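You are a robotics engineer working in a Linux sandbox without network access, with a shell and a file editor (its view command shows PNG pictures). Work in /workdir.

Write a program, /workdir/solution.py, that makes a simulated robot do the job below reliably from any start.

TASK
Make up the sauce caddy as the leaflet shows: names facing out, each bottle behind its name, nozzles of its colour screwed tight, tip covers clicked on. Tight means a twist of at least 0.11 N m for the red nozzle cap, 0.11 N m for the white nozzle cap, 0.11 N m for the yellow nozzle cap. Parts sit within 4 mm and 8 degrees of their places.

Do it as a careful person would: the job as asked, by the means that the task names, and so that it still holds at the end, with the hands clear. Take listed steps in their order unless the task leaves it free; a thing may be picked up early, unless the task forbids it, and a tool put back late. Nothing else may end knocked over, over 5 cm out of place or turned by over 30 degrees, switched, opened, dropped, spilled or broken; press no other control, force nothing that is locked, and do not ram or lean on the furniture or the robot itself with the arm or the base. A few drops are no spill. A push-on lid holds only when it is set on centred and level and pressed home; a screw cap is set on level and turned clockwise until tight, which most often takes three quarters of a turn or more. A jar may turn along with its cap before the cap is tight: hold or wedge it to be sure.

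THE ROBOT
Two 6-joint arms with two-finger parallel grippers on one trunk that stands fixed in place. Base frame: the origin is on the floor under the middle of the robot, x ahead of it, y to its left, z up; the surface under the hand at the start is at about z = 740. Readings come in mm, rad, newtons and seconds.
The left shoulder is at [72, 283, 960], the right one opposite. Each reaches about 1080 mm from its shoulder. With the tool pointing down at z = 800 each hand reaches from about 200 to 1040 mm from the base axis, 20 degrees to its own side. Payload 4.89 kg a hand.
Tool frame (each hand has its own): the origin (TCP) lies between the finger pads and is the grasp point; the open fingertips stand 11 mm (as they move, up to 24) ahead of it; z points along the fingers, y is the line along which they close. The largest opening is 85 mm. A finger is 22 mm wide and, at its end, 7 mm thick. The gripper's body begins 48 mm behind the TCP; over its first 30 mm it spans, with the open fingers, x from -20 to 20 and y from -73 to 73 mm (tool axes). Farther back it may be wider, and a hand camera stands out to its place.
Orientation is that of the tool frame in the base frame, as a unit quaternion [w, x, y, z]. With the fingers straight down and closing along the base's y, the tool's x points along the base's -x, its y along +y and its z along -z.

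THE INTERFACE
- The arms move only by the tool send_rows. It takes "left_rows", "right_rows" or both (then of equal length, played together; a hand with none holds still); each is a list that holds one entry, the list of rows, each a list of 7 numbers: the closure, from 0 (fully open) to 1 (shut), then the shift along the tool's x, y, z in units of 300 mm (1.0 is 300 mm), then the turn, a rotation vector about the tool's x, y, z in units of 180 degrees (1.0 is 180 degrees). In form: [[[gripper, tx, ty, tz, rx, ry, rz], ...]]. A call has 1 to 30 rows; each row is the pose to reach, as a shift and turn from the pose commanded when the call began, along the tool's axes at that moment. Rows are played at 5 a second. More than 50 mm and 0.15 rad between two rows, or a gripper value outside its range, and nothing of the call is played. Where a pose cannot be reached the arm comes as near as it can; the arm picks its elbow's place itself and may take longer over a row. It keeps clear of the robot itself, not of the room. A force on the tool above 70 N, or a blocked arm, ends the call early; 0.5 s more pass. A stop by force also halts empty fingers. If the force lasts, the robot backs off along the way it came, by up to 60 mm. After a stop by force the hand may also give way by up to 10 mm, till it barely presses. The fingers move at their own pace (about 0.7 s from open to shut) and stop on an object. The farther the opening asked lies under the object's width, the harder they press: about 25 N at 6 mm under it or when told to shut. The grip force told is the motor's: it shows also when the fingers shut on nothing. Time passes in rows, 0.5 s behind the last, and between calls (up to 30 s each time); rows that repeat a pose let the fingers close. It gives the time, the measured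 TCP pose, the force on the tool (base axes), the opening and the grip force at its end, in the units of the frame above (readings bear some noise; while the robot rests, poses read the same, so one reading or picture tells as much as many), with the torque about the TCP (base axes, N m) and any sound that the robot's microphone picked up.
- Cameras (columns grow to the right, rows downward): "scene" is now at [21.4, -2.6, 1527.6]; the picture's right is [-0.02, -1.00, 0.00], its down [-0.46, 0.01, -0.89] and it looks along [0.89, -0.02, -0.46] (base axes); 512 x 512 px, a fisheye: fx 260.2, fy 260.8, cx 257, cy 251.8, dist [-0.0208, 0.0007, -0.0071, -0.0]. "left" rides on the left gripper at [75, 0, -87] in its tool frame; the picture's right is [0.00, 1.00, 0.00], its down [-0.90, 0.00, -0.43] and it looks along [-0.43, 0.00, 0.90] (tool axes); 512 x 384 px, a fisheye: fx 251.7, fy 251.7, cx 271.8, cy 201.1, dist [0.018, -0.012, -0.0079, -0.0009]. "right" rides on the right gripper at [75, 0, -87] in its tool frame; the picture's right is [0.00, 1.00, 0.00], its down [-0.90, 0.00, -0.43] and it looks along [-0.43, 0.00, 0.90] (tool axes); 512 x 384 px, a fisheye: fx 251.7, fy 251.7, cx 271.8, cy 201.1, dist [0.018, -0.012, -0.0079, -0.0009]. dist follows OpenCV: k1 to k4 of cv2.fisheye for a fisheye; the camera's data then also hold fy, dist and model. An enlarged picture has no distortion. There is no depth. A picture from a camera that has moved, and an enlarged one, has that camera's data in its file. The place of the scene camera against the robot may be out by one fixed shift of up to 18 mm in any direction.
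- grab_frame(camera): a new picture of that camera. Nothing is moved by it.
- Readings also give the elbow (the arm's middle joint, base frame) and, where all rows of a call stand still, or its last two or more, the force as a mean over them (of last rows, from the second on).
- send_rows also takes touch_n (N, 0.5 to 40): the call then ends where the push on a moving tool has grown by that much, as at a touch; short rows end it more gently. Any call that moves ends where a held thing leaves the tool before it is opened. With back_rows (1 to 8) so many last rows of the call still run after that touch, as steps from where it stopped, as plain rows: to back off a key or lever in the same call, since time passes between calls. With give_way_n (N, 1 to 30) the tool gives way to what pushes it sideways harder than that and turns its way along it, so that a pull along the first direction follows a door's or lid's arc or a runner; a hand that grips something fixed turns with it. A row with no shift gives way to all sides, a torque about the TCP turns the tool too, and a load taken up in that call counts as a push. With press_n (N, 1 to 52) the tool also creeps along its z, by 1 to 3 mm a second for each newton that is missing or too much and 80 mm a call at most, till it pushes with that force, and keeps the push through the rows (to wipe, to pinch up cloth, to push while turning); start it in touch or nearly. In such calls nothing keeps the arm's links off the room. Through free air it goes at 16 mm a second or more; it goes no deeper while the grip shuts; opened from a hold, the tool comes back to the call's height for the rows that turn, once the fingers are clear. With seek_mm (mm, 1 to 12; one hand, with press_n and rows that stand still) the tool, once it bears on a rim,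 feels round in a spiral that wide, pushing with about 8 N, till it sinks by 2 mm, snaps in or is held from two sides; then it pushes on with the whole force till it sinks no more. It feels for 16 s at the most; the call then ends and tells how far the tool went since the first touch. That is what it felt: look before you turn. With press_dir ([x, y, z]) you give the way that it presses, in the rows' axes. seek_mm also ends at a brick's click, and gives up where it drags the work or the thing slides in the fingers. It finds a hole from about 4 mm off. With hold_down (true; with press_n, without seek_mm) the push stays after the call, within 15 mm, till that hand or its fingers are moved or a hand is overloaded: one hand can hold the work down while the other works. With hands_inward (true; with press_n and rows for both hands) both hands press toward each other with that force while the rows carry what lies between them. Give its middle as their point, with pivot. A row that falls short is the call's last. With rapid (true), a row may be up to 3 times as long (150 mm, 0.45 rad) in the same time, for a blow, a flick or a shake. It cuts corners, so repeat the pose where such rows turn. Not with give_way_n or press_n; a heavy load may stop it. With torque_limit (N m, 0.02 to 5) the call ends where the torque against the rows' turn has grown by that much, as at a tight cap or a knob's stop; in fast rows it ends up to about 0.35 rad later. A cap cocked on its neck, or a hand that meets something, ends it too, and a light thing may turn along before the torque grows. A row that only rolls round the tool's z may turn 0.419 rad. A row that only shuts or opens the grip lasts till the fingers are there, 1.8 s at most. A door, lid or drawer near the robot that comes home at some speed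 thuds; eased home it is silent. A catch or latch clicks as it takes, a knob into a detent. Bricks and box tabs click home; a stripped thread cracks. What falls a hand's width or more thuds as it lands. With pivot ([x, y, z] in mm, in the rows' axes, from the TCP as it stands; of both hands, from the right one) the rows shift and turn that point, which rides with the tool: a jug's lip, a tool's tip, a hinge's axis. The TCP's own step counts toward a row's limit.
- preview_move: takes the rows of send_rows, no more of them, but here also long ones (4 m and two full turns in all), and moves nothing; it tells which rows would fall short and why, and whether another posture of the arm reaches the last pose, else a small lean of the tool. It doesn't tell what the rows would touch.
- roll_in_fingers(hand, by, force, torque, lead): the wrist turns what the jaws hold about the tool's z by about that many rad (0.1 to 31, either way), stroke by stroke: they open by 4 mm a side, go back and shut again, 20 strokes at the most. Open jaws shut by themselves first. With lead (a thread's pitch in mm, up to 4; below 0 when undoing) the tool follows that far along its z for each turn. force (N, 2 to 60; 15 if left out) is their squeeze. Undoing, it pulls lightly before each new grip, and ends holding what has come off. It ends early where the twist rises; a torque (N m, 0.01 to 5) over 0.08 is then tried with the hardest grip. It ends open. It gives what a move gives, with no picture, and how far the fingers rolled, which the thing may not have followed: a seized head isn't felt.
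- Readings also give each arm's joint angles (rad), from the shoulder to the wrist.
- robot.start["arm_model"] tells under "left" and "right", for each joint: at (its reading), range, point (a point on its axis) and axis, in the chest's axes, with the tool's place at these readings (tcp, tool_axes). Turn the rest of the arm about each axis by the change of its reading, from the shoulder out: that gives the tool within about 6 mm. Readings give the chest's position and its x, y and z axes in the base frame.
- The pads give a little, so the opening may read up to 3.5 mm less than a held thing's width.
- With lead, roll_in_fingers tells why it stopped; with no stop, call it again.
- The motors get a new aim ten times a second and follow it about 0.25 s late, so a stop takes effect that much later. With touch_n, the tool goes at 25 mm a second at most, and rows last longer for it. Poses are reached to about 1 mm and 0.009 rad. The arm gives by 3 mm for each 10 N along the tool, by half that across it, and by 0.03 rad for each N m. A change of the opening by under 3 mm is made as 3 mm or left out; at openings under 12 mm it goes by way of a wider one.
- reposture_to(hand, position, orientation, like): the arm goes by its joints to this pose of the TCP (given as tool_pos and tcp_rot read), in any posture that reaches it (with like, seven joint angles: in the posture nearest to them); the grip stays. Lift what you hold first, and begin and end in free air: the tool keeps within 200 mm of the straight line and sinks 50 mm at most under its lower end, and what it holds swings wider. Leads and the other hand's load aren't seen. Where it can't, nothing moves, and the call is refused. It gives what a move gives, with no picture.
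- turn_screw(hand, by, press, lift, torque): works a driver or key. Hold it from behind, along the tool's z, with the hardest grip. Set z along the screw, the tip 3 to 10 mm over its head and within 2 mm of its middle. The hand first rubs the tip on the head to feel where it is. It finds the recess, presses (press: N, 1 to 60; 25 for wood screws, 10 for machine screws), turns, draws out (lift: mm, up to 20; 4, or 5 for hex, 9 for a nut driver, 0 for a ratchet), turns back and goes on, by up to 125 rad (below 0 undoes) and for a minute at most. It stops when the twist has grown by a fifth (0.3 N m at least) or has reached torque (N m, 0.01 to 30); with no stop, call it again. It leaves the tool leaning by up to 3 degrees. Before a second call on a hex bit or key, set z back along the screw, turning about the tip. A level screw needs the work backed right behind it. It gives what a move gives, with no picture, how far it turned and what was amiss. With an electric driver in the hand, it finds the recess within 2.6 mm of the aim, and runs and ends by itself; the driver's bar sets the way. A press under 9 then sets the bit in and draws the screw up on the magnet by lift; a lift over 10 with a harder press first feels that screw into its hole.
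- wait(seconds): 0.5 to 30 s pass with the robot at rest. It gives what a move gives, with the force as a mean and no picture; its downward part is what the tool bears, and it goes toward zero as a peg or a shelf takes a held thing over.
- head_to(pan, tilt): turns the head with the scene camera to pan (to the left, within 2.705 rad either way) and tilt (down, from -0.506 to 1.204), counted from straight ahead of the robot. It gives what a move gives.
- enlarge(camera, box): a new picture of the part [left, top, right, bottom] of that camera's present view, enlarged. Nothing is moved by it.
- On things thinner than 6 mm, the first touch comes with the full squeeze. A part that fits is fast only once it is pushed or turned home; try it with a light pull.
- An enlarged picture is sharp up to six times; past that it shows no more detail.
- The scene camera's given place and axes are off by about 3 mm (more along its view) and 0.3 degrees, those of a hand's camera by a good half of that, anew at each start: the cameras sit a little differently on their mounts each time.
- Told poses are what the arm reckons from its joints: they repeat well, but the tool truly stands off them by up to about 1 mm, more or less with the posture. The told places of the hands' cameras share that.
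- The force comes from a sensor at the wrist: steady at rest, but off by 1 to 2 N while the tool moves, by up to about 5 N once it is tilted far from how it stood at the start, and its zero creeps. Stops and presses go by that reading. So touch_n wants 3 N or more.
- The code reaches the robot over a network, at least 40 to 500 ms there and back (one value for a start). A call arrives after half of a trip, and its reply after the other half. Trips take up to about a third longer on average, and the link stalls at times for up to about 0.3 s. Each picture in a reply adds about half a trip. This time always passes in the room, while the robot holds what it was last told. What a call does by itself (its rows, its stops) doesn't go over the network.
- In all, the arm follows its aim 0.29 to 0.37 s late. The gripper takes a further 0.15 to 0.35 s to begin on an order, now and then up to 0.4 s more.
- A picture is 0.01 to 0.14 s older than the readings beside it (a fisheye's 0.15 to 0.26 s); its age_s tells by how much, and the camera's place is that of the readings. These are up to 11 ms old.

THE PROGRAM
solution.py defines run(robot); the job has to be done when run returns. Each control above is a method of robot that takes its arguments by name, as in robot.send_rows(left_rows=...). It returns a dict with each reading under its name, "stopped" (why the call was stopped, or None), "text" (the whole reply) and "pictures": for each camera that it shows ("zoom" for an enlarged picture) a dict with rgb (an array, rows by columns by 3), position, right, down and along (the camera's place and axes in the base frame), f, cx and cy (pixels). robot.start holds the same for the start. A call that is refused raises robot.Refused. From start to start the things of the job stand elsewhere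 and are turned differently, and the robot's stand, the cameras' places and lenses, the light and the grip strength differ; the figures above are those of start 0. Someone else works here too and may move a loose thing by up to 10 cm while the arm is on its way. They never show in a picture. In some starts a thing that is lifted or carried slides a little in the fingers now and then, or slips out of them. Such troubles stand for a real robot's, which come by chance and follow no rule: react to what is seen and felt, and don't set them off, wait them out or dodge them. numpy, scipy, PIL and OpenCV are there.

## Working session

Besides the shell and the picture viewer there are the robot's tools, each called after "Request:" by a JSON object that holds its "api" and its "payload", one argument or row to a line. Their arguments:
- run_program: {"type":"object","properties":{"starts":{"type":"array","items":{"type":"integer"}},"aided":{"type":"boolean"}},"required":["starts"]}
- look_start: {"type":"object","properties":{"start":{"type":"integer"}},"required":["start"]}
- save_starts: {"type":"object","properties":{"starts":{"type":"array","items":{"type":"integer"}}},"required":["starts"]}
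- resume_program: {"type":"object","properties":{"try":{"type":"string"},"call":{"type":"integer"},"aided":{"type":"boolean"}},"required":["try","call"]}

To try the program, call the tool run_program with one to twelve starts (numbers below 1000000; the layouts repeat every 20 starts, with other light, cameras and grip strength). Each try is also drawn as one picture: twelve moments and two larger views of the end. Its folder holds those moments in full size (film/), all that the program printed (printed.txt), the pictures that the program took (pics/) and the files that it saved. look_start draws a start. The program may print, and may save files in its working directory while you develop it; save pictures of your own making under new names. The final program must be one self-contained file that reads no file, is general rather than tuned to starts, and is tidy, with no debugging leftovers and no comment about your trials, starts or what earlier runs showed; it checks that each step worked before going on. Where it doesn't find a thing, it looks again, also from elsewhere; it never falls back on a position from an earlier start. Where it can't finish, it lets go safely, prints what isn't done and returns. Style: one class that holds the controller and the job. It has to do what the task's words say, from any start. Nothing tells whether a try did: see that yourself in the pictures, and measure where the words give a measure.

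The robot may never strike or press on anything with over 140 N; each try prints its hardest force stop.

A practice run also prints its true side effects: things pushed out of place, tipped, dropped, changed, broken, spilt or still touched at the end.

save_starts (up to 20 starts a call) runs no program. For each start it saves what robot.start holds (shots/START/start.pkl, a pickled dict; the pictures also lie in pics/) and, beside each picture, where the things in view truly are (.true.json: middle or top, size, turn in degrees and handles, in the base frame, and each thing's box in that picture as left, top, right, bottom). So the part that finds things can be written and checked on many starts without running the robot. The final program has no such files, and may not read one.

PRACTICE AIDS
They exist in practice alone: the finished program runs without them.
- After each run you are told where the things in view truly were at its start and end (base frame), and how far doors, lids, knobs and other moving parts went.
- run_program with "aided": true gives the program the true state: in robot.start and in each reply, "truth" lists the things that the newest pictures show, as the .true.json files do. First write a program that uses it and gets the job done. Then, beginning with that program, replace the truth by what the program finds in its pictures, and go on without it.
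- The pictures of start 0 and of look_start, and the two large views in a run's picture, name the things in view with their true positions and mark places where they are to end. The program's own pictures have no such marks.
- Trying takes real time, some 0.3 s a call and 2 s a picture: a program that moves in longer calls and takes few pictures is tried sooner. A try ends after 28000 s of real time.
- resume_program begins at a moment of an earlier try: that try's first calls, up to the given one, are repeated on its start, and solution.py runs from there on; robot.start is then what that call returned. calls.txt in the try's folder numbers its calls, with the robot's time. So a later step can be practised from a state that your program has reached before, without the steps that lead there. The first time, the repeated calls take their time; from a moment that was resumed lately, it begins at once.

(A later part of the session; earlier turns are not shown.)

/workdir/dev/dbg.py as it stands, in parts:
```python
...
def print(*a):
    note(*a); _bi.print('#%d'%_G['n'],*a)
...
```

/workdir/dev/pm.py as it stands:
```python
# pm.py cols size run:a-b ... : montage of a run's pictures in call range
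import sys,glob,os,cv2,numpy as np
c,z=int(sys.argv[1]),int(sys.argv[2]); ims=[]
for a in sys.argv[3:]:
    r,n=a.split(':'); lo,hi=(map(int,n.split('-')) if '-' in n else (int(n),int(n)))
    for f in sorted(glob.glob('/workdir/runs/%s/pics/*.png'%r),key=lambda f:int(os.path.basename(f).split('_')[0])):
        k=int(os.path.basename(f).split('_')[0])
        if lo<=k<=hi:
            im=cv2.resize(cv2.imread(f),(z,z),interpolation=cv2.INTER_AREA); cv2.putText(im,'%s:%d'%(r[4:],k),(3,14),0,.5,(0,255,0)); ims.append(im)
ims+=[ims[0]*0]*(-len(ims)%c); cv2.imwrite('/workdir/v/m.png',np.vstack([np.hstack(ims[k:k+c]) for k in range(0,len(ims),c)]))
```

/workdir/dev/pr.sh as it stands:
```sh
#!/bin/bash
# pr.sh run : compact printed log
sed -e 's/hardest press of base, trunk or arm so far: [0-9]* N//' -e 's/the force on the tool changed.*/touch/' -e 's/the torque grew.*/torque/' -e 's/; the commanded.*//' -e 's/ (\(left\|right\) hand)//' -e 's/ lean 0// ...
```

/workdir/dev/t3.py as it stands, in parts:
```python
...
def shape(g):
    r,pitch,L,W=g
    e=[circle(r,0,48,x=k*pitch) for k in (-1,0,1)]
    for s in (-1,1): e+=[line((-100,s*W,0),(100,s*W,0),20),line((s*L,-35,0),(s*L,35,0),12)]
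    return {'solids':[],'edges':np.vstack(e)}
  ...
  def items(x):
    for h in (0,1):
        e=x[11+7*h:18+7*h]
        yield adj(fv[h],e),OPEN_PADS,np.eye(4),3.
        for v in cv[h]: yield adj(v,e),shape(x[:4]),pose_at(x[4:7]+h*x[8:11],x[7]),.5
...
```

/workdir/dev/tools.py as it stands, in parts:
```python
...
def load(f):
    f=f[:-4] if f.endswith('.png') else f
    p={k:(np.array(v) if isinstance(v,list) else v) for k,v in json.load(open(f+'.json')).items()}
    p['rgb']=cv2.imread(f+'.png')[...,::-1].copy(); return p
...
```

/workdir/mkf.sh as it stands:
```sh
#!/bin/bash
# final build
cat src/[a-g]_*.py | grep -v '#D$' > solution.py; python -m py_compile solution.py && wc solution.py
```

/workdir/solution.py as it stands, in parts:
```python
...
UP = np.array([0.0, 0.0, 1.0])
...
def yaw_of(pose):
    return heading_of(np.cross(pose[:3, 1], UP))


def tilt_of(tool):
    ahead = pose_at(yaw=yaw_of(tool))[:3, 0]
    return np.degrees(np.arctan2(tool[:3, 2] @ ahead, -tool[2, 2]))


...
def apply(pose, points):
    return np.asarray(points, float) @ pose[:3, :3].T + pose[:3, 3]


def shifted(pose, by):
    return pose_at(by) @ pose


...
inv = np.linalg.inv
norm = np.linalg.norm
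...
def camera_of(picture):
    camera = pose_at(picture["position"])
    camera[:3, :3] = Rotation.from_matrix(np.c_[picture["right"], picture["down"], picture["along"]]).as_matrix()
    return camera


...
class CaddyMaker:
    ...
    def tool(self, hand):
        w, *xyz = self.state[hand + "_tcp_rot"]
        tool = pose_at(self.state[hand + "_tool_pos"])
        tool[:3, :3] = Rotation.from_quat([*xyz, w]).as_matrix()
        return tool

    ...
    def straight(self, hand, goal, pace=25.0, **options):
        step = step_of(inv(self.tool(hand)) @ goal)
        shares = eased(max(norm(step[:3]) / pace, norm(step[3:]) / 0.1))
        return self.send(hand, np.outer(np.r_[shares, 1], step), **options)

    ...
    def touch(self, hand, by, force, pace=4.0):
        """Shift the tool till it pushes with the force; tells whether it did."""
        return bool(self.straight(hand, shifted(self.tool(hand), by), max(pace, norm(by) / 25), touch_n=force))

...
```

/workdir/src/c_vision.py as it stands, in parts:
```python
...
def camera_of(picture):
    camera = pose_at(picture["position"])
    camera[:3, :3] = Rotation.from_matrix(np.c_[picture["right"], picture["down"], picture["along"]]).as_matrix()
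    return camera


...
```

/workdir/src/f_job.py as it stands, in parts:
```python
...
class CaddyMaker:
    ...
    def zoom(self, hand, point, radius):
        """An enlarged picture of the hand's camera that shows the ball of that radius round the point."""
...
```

```bash
cd /workdir; python - <<'E'
import pickle,numpy as np
L,V=pickle.load(open('runs/025_start117/log.pkl','rb'))
for n in (148,149,150,155,159,160,161):
    nm,k,r=L[n]; print(n,nm,{a:(b if 'rows' not in a else len(b[0])) for a,b in k.items()}); print('   ',[l[:230] for l in r['text'].split('\n') if not l.startswith(('chest','head','left_'))and 'joint' not in l[:15]])
E
awk '{n=substr($1,2)+0} n>=140 && n<=153' runs/025_start117/notes.txt | cut -c1-200; python dev/pm.py 4 380 025_start117:150-180
```

```text
148 send_rows {'right_rows': 2}
    ['time_s: 358.0', 'right_tool_pos: [694.6, -77.7, 767.1]', 'right_tcp_rot: [0.205, -0.169, 0.963, 0.037]', 'right_contact_force: [-0.1, 0.5, 0.2]', 'right_mean force: [-0.05, 0.57, 0.3]', 'right_ft_torque: [-0.1, 0.02, -0.04]', 'right_grip_width: 63.9', 'right_grip_force: 0.1', 'right_elbow: [337.1, -327.0, 1267.9]']
149 send_rows {'right_rows': 7}
    ['time_s: 360.1', 'right_tool_pos: [694.3, -77.7, 822.4]', 'right_tcp_rot: [0.206, -0.169, 0.963, 0.037]', 'right_contact_force: [-0.1, 0.3, 0.2]', 'right_ft_torque: [-0.08, 0.03, -0.03]', 'right_grip_width: 63.9', 'right_grip_force: 0.0', 'right_elbow: [305.0, -337.1, 1297.0]']
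150 send_rows {'right_rows': 2}
    ['time_s: 361.6', 'right_tool_pos: [694.4, -77.7, 822.4]', 'right_tcp_rot: [0.206, -0.169, 0.963, 0.037]', 'right_contact_force: [-0.1, 0.6, 0.2]', 'right_mean force: [-0.05, 0.41, 0.11]', 'right_ft_torque: [-0.12, 0.02, -0.04]', 'right_grip_width: 85.2', 'right_grip_force: 0.1', 'right_elbow: [305.0, -337.1, 1297.0]']
155 enlarge {'camera': 'right', 'box': [196.29559254978233, 135.55072152849436, 345.63364843842476, 284.8887774171368]}
    ['3.21 times; it has an f, cx and cy of its own']
159 send_rows {'right_rows': 2}
    ['time_s: 372.8', 'right_tool_pos: [701.6, -74.2, 819.9]', 'right_tcp_rot: [0.001, -0.175, 0.985, 0.002]', 'right_contact_force: [-0.2, 0.2, 0.0]', 'right_ft_torque: [-0.03, -0.04, -0.02]', 'right_grip_width: 63.9', 'right_grip_force: 0.1', 'right_elbow: [330.9, -326.1, 1273.9]']
160 send_rows {'right_rows': 17, 'touch_n': 6}
    ['time_s: 376.6', 'right_tool_pos: [700.9, -74.2, 769.2]', 'right_tcp_rot: [0.001, -0.174, 0.985, 0.001]', 'right_contact_force: [-0.6, 0.0, 1.0]', 'right_ft_torque: [-0.05, -0.1, -0.01]', 'right_grip_width: 63.9', 'right_grip_force: 0.7', 'right_elbow: [350.8, -320.0, 1254.1]', "stopped in row 16 (right hand): the force on the tool changed by as much as was asked; the commanded pose now lies on the row's line, as far along as the tool got"]
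161 send_rows {'right_rows': 7}
    ['time_s: 378.6', 'right_tool_pos: [700.6, -74.4, 819.6]', 'right_tcp_rot: [0.001, -0.175, 0.985, 0.002]', 'right_contact_force: [-0.4, 0.1, 0.0]', 'right_ft_torque: [-0.02, -0.07, -0.04]', 'right_grip_width: 63.9', 'right_grip_force: 0.0', 'right_elbow: [330.1, -327.1, 1274.8]']
#142    right {'touch_n': 6} [979.8, -153.4, 767.0] F [-0.6, 1.0, 1.1] T [-0.19, 0.0, -0.07] w 64.50
#147    right {'touch_n': 3.5} [694.6, -77.7, 767.1] F [0.2, 0.4, 0.6] T [-0.09, 0.02, -0.03] w 41.20 stopped in row 10 (right hand): touch
#152 inspect red cap [700.5 -75.4 763.5] yaw 0.0 lean 0 1.00 [0.99 0.33 0.23 0.18] err [-0.5 -0.4  0.5]
#152 fetch red cap 1.66 ('right', (0, 0), array([700.54, -75.36, 764.77,  20.  ,   0.  ]))
```

View /workdir/v/m.png

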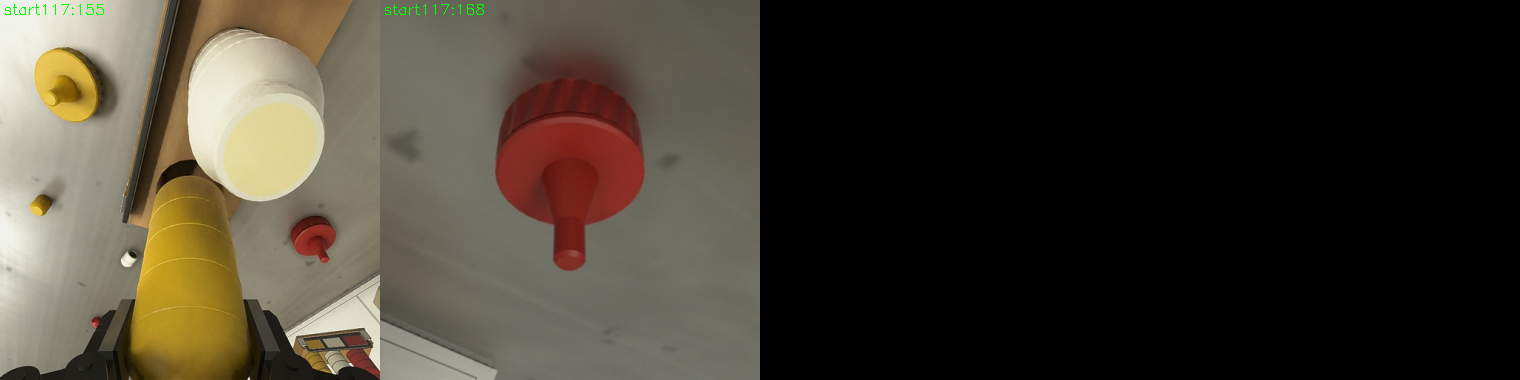

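```bash
cd /workdir; python dev/pm.py 6 300 024_start67:44-175; sed -n 40,160p runs/024_start67/calls.txt | awk '{printf "%s:%s%s ",$1,$2,($4=="enlarge"?"E":"")}'
```

```text
40:100.5 41:102.5 42:103.6 43:104.7 44:106.8 45:108.6 46:110.5 47:114.3 48:114.5E 49:116.2 50:117.3 51:118.4 52:122.5 53:123.7 54:123.8E 55:125.7 56:126.8 57:128.0 58:129.5 59:130.6 60:131.7 61:133.7 62:135.5 63:135.6E 64:137.7 65:139.2 66:139.3E 67:141.0 68:142.1 69:143.2 70:147.3 71:148.4 72:148.5E 73:150.5 74:151.6 75:152.7 76:154.3 77:155.4 78:156.5 79:158.5 80:160.3 81:160.4E 82:162.5 83:164.0 84:164.2E 85:165.9 86:167.0 87:168.1 88:172.2 89:173.3 90:173.5E 91:175.4 92:176.5 93:177.6 94:179.3 95:180.4 96:181.6 97:183.5 98:185.2 99:185.3E 100:187.4 101:188.9 102:189.0E 103:190.7 104:191.8 105:192.9 106:196.9 107:198.0 108:198.1E 109:200.0 110:201.2 111:202.3 112:204.0 113:205.1 114:206.3 115:208.2 116:210.5 117:210.7E 118:212.7 119:214.2 120:214.3E 121:216.0 122:217.2 123:218.3 124:222.4 125:223.5 126:223.6E 127:225.5 128:226.7 129:227.8 130:229.5 131:230.7 132:231.8 133:233.6 134:235.1 135:235.3E 136:237.4 137:241.9 138:246.2 139:250.5 140:254.9 141:255.1E 142:268.5 143:271.8 144:271.9E 145:286.1 146:290.7 147:295.0 148:299.3 149:299.4E 150:301.1 151:302.2 152:303.3 153:307.5 154:308.6 155:308.8E 156:310.7 157:311.8 158:312.9 159:314.4 160:315.6 
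```

View /workdir/v/m.png

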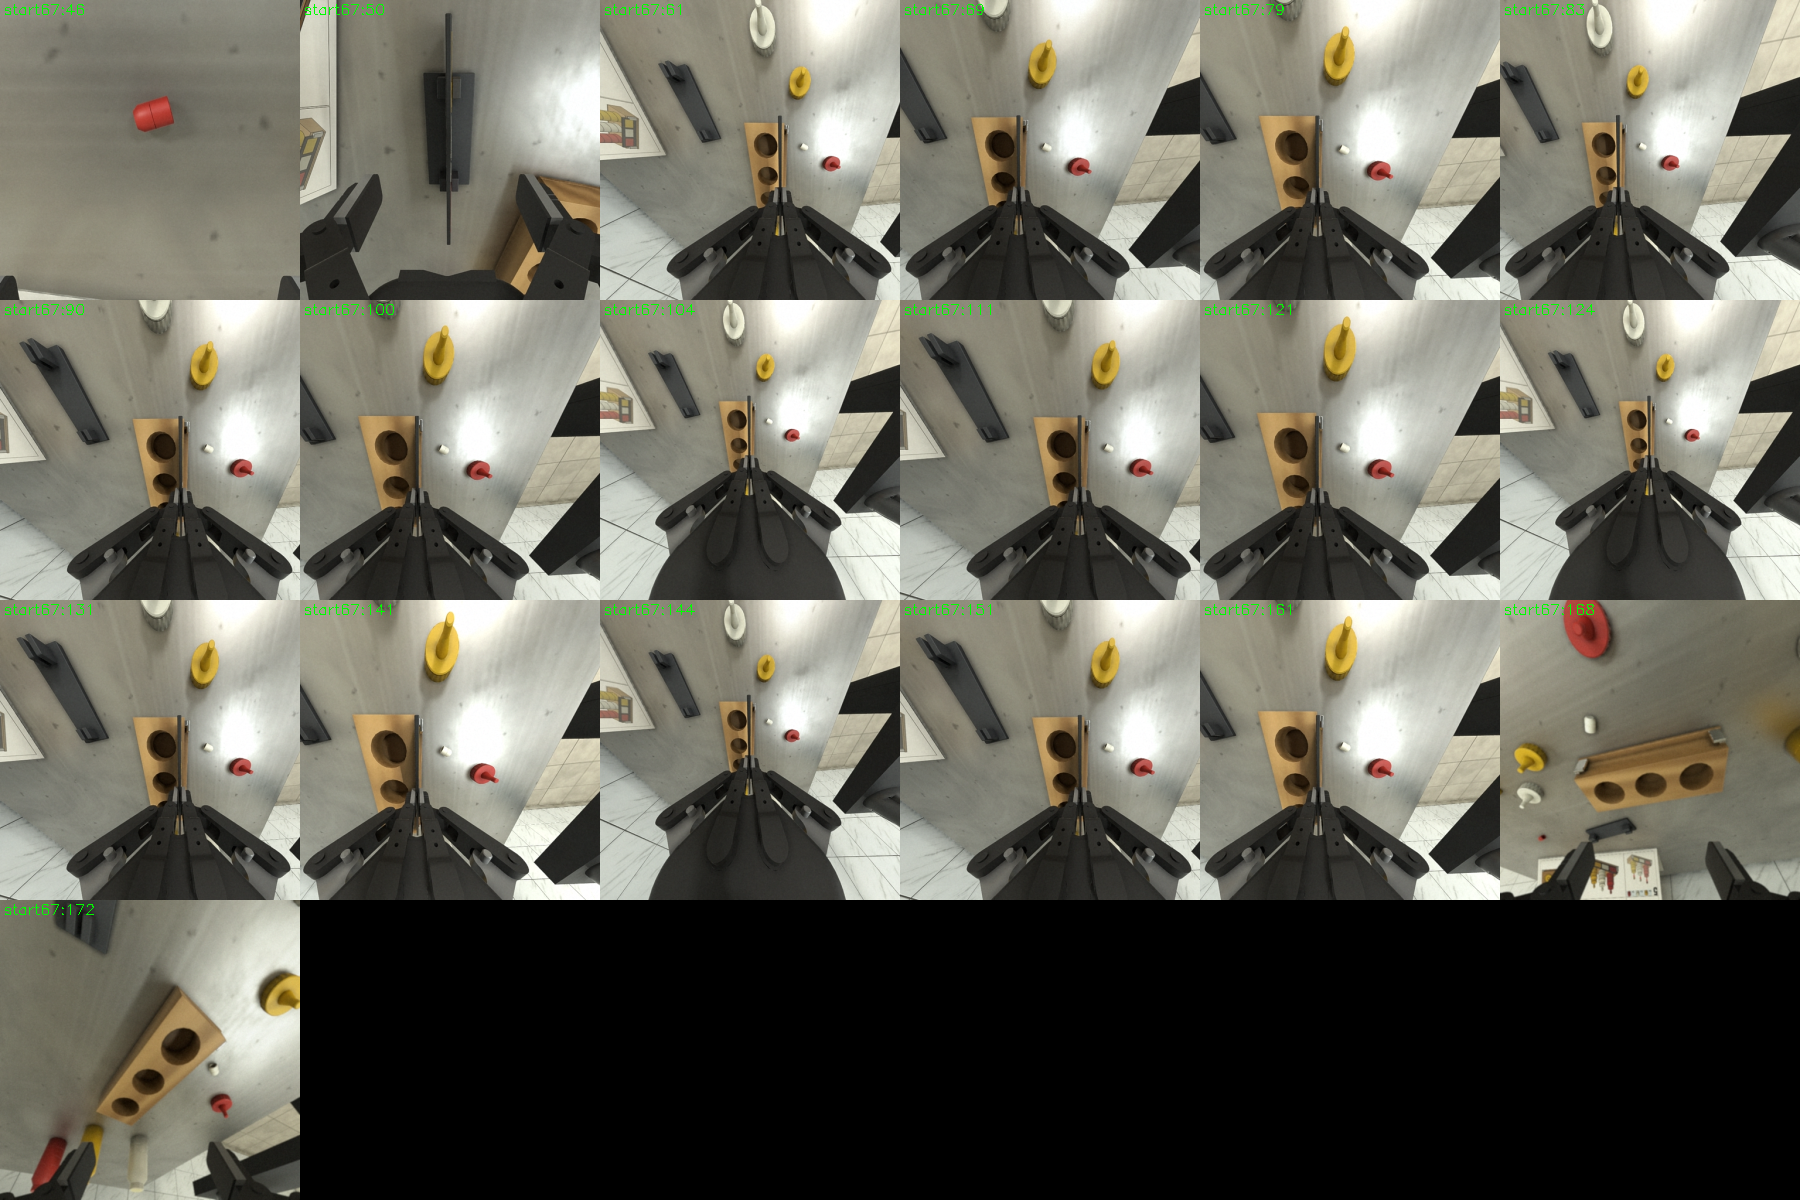

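```bash
cd /workdir; p(){ echo "== $1"; bash dev/pr.sh $1 | awk -v a=$2 -v b=$3 '{n=substr($1,2)+0} n>=a && n<=b' | cut -c1-210; }; p 025_start67 0 12 | grep calib; p 025_start67 38 70; python - <<'E'
import cv2,numpy as np,json,glob
ims=[]
for r,ns in (('024_start67',(69,79,100,121,141,161)),('025_start67',None)):
    if ns is None: ns=[n for n in sorted(int(f.split('/')[-1].split('_')[0]) for f in glob.glob('runs/%s/pics/*zoom.png'%r)) if 60<n<85][1:3]
    for n in ns:
        im=cv2.imread('runs/%s/pics/%03d_zoom.png'%(r,n)); j=json.load(open('runs/%s/pics/%03d_zoom.json'%(r,n))); print(n,j['position'],j['along'],im.shape)
        h=im.shape[0]; c=im[int(h*.33):int(h*.7),int(h*.22):int(h*.55)]; c=cv2.resize(c,(450,500),interpolation=cv2.INTER_CUBIC); cv2.putText(c,str(n),(3,14),0,.5,(0,255,0)); ims.append(c)
ims+=[ims[0]*0]*(-len(ims)%4); cv2.imwrite('v/m.png',np.vstack([np.hstack(ims[k:k+4]) for k in range(0,len(ims),4)]))
E
```

```text
#5 calibrated right [ 73.34   1.1  -89.11] 1.00
#8 calibrated left [ 77.99  -0.75 -87.69] 0.90
== 025_start67
#39 pick strip [798.6 -61.3 774.4] yaw -85.2 0.96 err [-0.4  0.7 -0.6] dyaw -0.2
#44    right {'touch_n': 6} [799.2, -69.6, 813.3] F [0.6, -0.3, 0.3] T [0.06, 0.1, 0.02] w 27.50
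#48 refit caddy [652.5 103.1 764.5] yaw -97.1 0.95 err [-0.7  0.2  0.5] dyaw -0.1
#52    right {'touch_n': 8} [624.0, 98.0, 854.1] F [0.8, -0.3, 1.0] T [-0.01, 0.13, 0.01] w 4.00 stopped in row 17: touch
#54 in hand strip moved [ 0.18  0.19 -0.  ] 0.02 [1.   1.   1.   0.81 0.91]
#54 refit caddy [651.8 103.2 764.5] yaw -97.0 0.95 err [-1.4  0.3  0.5] dyaw 0.0
#62    right {'touch_n': 7} [615.0, 99.3, 814.3] F [0.6, -0.3, 2.0] T [0.13, 0.12, 0.05] w 4.00 stopped in row 12: touch
#63 refit caddy [652.6 103.4 764.5] yaw -96.9 0.96 err [-0.6  0.5  0.5] dyaw 0.1
#63 strip down [-104.14    0.98   -0.8   103.86    1.03   -0.8 ]
#68 on seat strip [613.8 107.9 777.4] yaw -96.8 0.89 [ 0.2  -1.4  -0.05] err [-2.2  0.9  1.4] dyaw 0.2
#68 labels [0.61 0.   0.   0.   0.   0.97]
#68 fetch red bottle 0.01 ('left', (0, 0), array([763.14, 457.81, 845.96,  10.  ,   0.  ]))
69 [613.4, 22.2, 944.7] [0.0477, 0.429, -0.902] (512, 512, 3)
79 [604.6, 23.6, 929.5] [0.0501, 0.4211, -0.9056] (512, 512, 3)
100 [605.7, 22.1, 929.9] [0.0461, 0.4306, -0.9013] (512, 512, 3)
121 [605.2, 24.0, 927.8] [0.0529, 0.4367, -0.8981] (512, 512, 3)
141 [605.2, 22.0, 917.0] [0.0507, 0.423, -0.9047] (512, 512, 3)
161 [606.0, 24.4, 928.5] [0.0472, 0.4395, -0.8969] (512, 512, 3)
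69 [614.1, 22.6, 944.2] [0.0527, 0.4306, -0.901] (512, 512, 3)
79 [604.9, 23.8, 900.5] [0.0527, 0.4312, -0.9007] (512, 512, 3)
```

View /workdir/v/m.png

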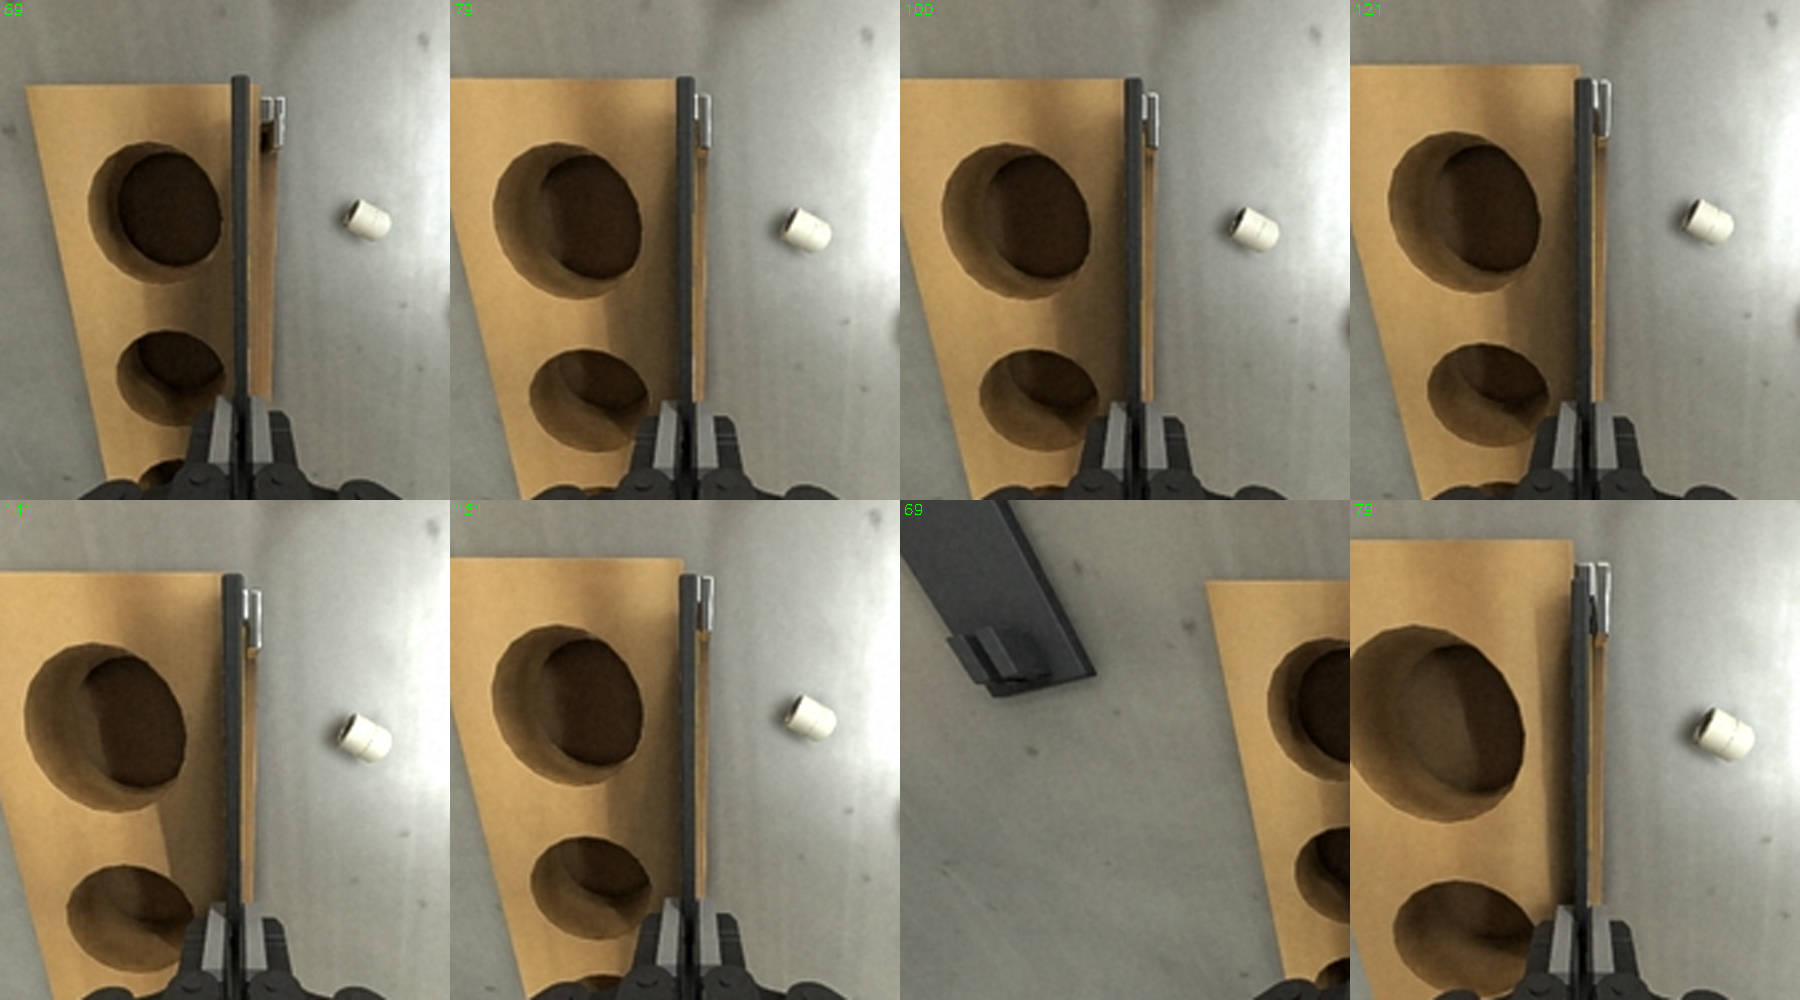

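```bash
cd /workdir; for d in runs/01[89]* runs/02[0-35]*; do f=$d/notes.txt; [ -f $f ] || f=$d/printed.txt; n=$(grep -c "strip down" $f); echo -n "$(basename $d):$n "; done; echo; for d in runs/019* runs/02[0-35]*; do f=$d/notes.txt; [ -f $f ] || f=$d/printed.txt; n=$(grep -c "strip down" $f); [ $n -gt 1 ] && { echo $d; grep -B2 "strip down" $f | grep -v refit | grep -v '^--' | cut -c1-150; }; done
```

```text
018_start0:1 018_start1:0 018_start12:1 018_start13:1 018_start14:1 018_start15:1 018_start16:1 018_start17:1 018_start18:1 018_start19:2 018_start6:1 018_start7:1 019_start1:1 019_start12:1 019_start16:1 019_start22:1 019_start23:1 019_start24:1 019_start25:1 019_start28:1 019_start29:1 019_start30:1 019_start31:1 019_start34:1 020_start28:1 020_start40:1 020_start41:1 020_start42:1 020_start44:1 020_start46:1 020_start47:0 020_start49:1 020_start53:1 020_start55:1 020_start57:1 020_start58:3 021_start3:1 021_start6:1 021_start9:1 022_start14:1 022_start3:1 022_start6:1 023_start12:0 023_start16:1 023_start25:1 023_start28:0 023_start40:1 023_start41:1 023_start42:1 023_start47:1 023_start53:1 023_start55:1 023_start57:1 023_start58:1 025_start112:1 025_start113:1 025_start114:1 025_start115:1 025_start116:1 025_start117:1 025_start118:1 025_start63:1 025_start65:1 025_start66:1 025_start67:1 025_start69:1 
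runs/020_start58
#93    right {'touch_n': 7} [768.1, -17.6, 839.1] F [-1.1, 0.6, -1.3] T [-0.07, 0.08, 0.01] w 3.80 stopped in row 9 (right hand): touch
#94 strip down [-104.25    1.67   15.84  103.74    1.93   15.27]
#111    right {'touch_n': 7} [767.5, -18.3, 847.5] F [-0.8, 0.3, -1.1] T [-0.07, 0.02, 0.06] w 3.80 stopped in row 7 (right hand): touch
#112 strip down [-103.38    2.02   23.13  104.62    1.83   24.29]
#129    right {'touch_n': 7} [767.0, -17.6, 822.0] F [-0.4, 0.3, -0.1] T [-0.02, 0.03, 0.03] w 3.80 stopped in row 14 (right hand): touch
#130 strip down [-104.89    1.22   -1.09  103.11    1.15   -1.42]
```

```bash
cd /workdir; cat src/[a-g]_*.py | grep -v '#D$' > solution.py; cat >> solution.py <<'E'


def run(robot):
    np.set_printoptions(precision=2, suppress=True)
    m = CaddyMaker(robot); m.closures["right"] = 1.0
    def show(tag):
        t = m.tool("right"); print(tag, t[:3, 3], "yaw %.2f tilt %.2f roll %.2f" % (yaw_of(t), tilt_of(t), np.degrees(t[2, 1])), m.state["right_contact_force"], m.state["right_ft_torque"], m.state["stopped"])
    show("start")
    p = robot.grab_frame(camera="scene")
    print([(t["name"], t["centre"], t["yaw"], t["tilt"]) for t in p["truth"] if "strip" in t["name"] or "caddy" in t["name"]])
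    p = p["pictures"]["scene"]
    for end in ((602, 2, 785), (628, 208, 785)):
        l = apply(inv(camera_of(p)), end); th = np.arctan2(norm(l[:2]), l[2]); u, v = np.array([p["cx"], p["cy"]]) + p["f"] * th * l[:2] / norm(l[:2])
        robot.enlarge(camera="scene", box=[float(u - 30), float(v - 30), float(u + 30), float(v + 30)])
    t0 = m.tool("right"); along = t0[:3, 0]
    for d in (0.5, -0.5, 1, -1, 1.5, -1.5, 2, -2):
        m.straight("right", shifted(t0, 3 * UP + d * along), 3.0); show("  over %.1f" % d)
        m.touch("right", -9 * UP, 3.5, pace=2); show("touch %.1f" % d)
        m.straight("right", shifted(t0, 3 * UP + d * along), 3.0)
E
```

```text
(no output)
```

Request:
{"api": "resume_program", "payload": {
  "try": "024_start67",
  "call": 62,
  "aided": true
}}

```text
start 67: the program ran to its end; ended at 177 s after 27 calls; force stops 0; side effects: caddy strip is still touched; picture: runs/026_start67/film.png
truly, at the start (base frame, mm): sauce caddy middle [653.0, 103.0, 764.0], turned -97.0 degrees; name strip middle [799.0, -62.0, 775.0], turned -85.0 degrees; red sauce bottle middle [763.0, 458.0, 811.0], turned 132.0 degrees; white sauce bottle middle [562.0, 329.0, 811.0], turned -100.0 degrees; yellow sauce bottle middle [687.0, 344.0, 811.0], turned -22.0 degrees; red nozzle cap middle [478.0, 101.0, 763.0], turned -67.0 degrees; red tip cover middle [763.0, -263.0, 747.0], turned -74.0 degrees; white nozzle cap middle [625.0, -144.0, 763.0], turned -100.0 degrees; white tip cover middle [555.0, 48.0, 747.0], turned 147.0 degrees; yellow nozzle cap middle [565.0, -74.0, 763.0], turned -131.0 degrees; yellow tip cover middle [599.0, -208.0, 749.0], turned -110.0 degrees; drying rest middle [799.0, -62.0, 753.0],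 turned -85.0 degrees; leaflet middle [997.0, -200.0, 873.0], turned -99.0 degrees
truly, at the end (base frame, mm): sauce caddy middle [653.0, 103.0, 764.0], turned -97.0 degrees; name strip middle [616.0, 108.0, 808.0], turned -97.0 degrees; red sauce bottle middle [763.0, 458.0, 811.0], turned 132.0 degrees; white sauce bottle middle [562.0, 329.0, 811.0], turned -100.0 degrees; yellow sauce bottle middle [687.0, 344.0, 811.0], turned -22.0 degrees; red nozzle cap middle [478.0, 101.0, 763.0], turned -67.0 degrees; red tip cover middle [763.0, -263.0, 747.0], turned -74.0 degrees; white nozzle cap middle [625.0, -144.0, 763.0], turned -100.0 degrees; white tip cover middle [555.0, 48.0, 747.0], turned 147.0 degrees; yellow nozzle cap middle [565.0, -74.0, 763.0], turned -131.0 degrees; yellow tip cover middle [599.0, -208.0, 749.0], turned -110.0 degrees; drying rest middle [799.0, -62.0, 753.0], turned -85.0 degrees
 [614.5  97.2 841.9] yaw 83.11 tilt -0.41 roll 0.06 [-0.1, -0.2, 0.5] [0.02, 0.11, -0.03] stopped in row 5 (right hand): the force on the tool changed by as much as was asked; the commanded pose now lies on the row's line, as far along as the tool got
  over -0.5 [614.6  98.3 845.8] yaw 83.11 tilt -0.32 roll -0.02 [0.4, -0.9, 0.1] [0.14, 0.13, -0.06] None
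touch -0.5 [614.7  98.5 844.7] yaw 83.11 tilt -0.32 roll -0.02 [-0.4, -0.9, 0.2] [0.13, 0.17, -0.03] stopped in row 3 (right hand): the force on the tool changed by as much as was asked; the commanded pose now lies on the row's line, as far along as the tool got
  over 1.0 [614.6  97.5 845.5] yaw 83.11 tilt -0.32 roll -0.02 [0.5, -0.6, -0.1] [0.09, 0.2, -0.03] None
touch 1.0 [614.6  97.3 841.4] yaw 83.10 tilt -0.57 roll 0.05 [0.9, -0.6, 1.7] [-0.06, 0.22, -0.01] stopped in row 6 (right hand): the force on the tool changed by as much as was asked; the commanded pose now lies on the row's line, as far along as the tool got
  over -1.0 [614.7  98.6 845.8] yaw 83.11 tilt -0.16 roll -0.01 [0.7, -0.4, -0.2] [0.05, 0.09, -0.02] None
touch -1.0 [614.5  99.1 841. ] yaw 83.11 tilt -0.07 roll -0.25 [1.0, 0.8, 1.2] [-0.02, 0.21, 0.01] stopped in row 6 (right hand): the force on the tool changed by as much as was asked; the commanded pose now lies on the row's line, as far along as the tool got
  over 1.5 [615.   96.3 845.5] yaw 83.10 tilt -0.67 roll 0.28 [0.5, -0.7, 0.0] [0.09, 0.13, 0.04] None
touch 1.5 [614.9  96.2 841.3] yaw 83.10 tilt -0.67 roll 0.28 [0.1, -0.6, 1.1] [0.05, 0.08, 0.01] stopped in row 5 (right hand): the force on the tool changed by as much as was asked; the commanded pose now lies on the row's line, as far along as the tool got
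  over -1.5 [614.7 100.5 845.2] yaw 83.11 tilt -0.64 roll -0.20 [0.5, -1.9, -0.1] [0.29, 0.06, 0.02] None
touch -1.5 [614.5 100.3 836.3] yaw 83.11 tilt -0.64 roll -0.20 [0.7, -0.4, 0.0] [0.08, 0.12, 0.02] None
  over 2.0 [614.3  96.2 844.9] yaw 83.11 tilt -0.64 roll -0.20 [1.0, -0.7, 0.4] [0.11, 0.29, 0.0] None
touch 2.0 [614.4  96.2 841.4] yaw 83.11 tilt -0.64 roll -0.20 [0.5, 0.1, 0.5] [-0.05, 0.08, 0.01] stopped in row 5 (right hand): the force on the tool changed by as much as was asked; the commanded pose now lies on the row's line, as far along as the tool got
  over -2.0 [614.7  99.8 845.4] yaw 83.11 tilt -0.16 roll -0.01 [0.6, -0.2, 0.4] [0.04, 0.08, 0.01] None
touch -2.0 [614.4  99.7 836. ] yaw 83.11 tilt -0.16 roll -0.01 [0.9, -0.2, -0.2] [0.03, 0.14, 0.02] None
```

```bash
cd /workdir; ./mkf.sh; cat > dev/lint.py <<'E'
import ast,collections,re
src=open('/workdir/solution.py').read(); t=ast.parse(src)
loads=collections.Counter(n.id for n in ast.walk(t) if isinstance(n,ast.Name) and isinstance(n.ctx,ast.Load))
attrs=collections.Counter(n.attr for n in ast.walk(t) if isinstance(n,ast.Attribute) and isinstance(n.ctx,ast.Load))
for n in t.body:
    names=[]
    if isinstance(n,(ast.FunctionDef,ast.ClassDef)): names=[n.name]
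    elif isinstance(n,ast.Assign): names=[x.id for y in n.targets for x in ast.walk(y) if isinstance(x,ast.Name)]
    elif isinstance(n,(ast.Import,ast.ImportFrom)): names=[a.asname or a.name for a in n.names]
    for x in names:
        if not loads[x]: print('unused global',x)
    if isinstance(n,ast.ClassDef):
        for m in n.body:
            if isinstance(m,ast.FunctionDef) and not attrs[m.name] and m.name[0]!='_': print('unused method',m.name)
for f in ast.walk(t):
    if isinstance(f,ast.FunctionDef):
        st={n.id for n in ast.walk(f) if isinstance(n,ast.Name) and isinstance(n.ctx,ast.Store)}|{a.arg for a in f.args.args}
        ld={n.id for n in ast.walk(f) if isinstance(n,ast.Name) and isinstance(n.ctx,ast.Load)}
        for x in st-ld-{'_','self'}: print('unused local',f.name,x)
for n in ast.walk(t):
    if isinstance(n,ast.Attribute) and isinstance(n.ctx,ast.Store) and not attrs[n.attr]: print('unused attr',n.attr)
print('long lines',collections.Counter(len(l)//10*10 for l in src.split('\n') if len(l)>120))
print([l.strip() for l in src.split('\n') if '#' in l and '-----' not in l])
E
python dev/lint.py; awk 'length>130 {print FNR": "length}' solution.py | tr '\n' ' '
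```

```text
 1806 11599 95621 solution.py
long lines Counter({120: 33, 130: 9})
['# A shape has convex "solids" (point clouds) and further "edges" (rows of point and tangent).', '# The caddy, the strip, its rest and the leaflet: x runs left to right as seen from the front, y to the back.', '# A view is a picture without distortion: "camera" (pose: right, down, along), f, centre and rgb.', '# Hands and loads are sets of balls (rows of x, y, z, radius). A stance is x, y, z, yaw, tilt of a tool.', '# How a part is held: its width, the opening to come in with, the height of the straight way up from it, the holds', "# that serve to mount it, and further ones for turning it over. A hold is the tool's tilt and the place (x, z)", "# of the fingertips in the part's frame, and a cost.", '# How a lying part is slid about: the opening, how far the fingertips are over its middle, and whether they pinch it.', 'if load and load.grip is GRIPS["strip"]:  # One end may have swung down.']
1021: 133 1079: 133 1174: 133 1425: 133 1434: 132 1614: 131 
```

```bash
cd /workdir; cp solution.py /tmp/sol_27.py; rm -rf /tmp/src_27; cp -r src /tmp/src_27; tail -5 solution.py
```

```text
        print(f"Not done: {', '.join(missing)}." if missing else "The caddy is made up.")


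def run(robot):
    CaddyMaker(robot).work()
```

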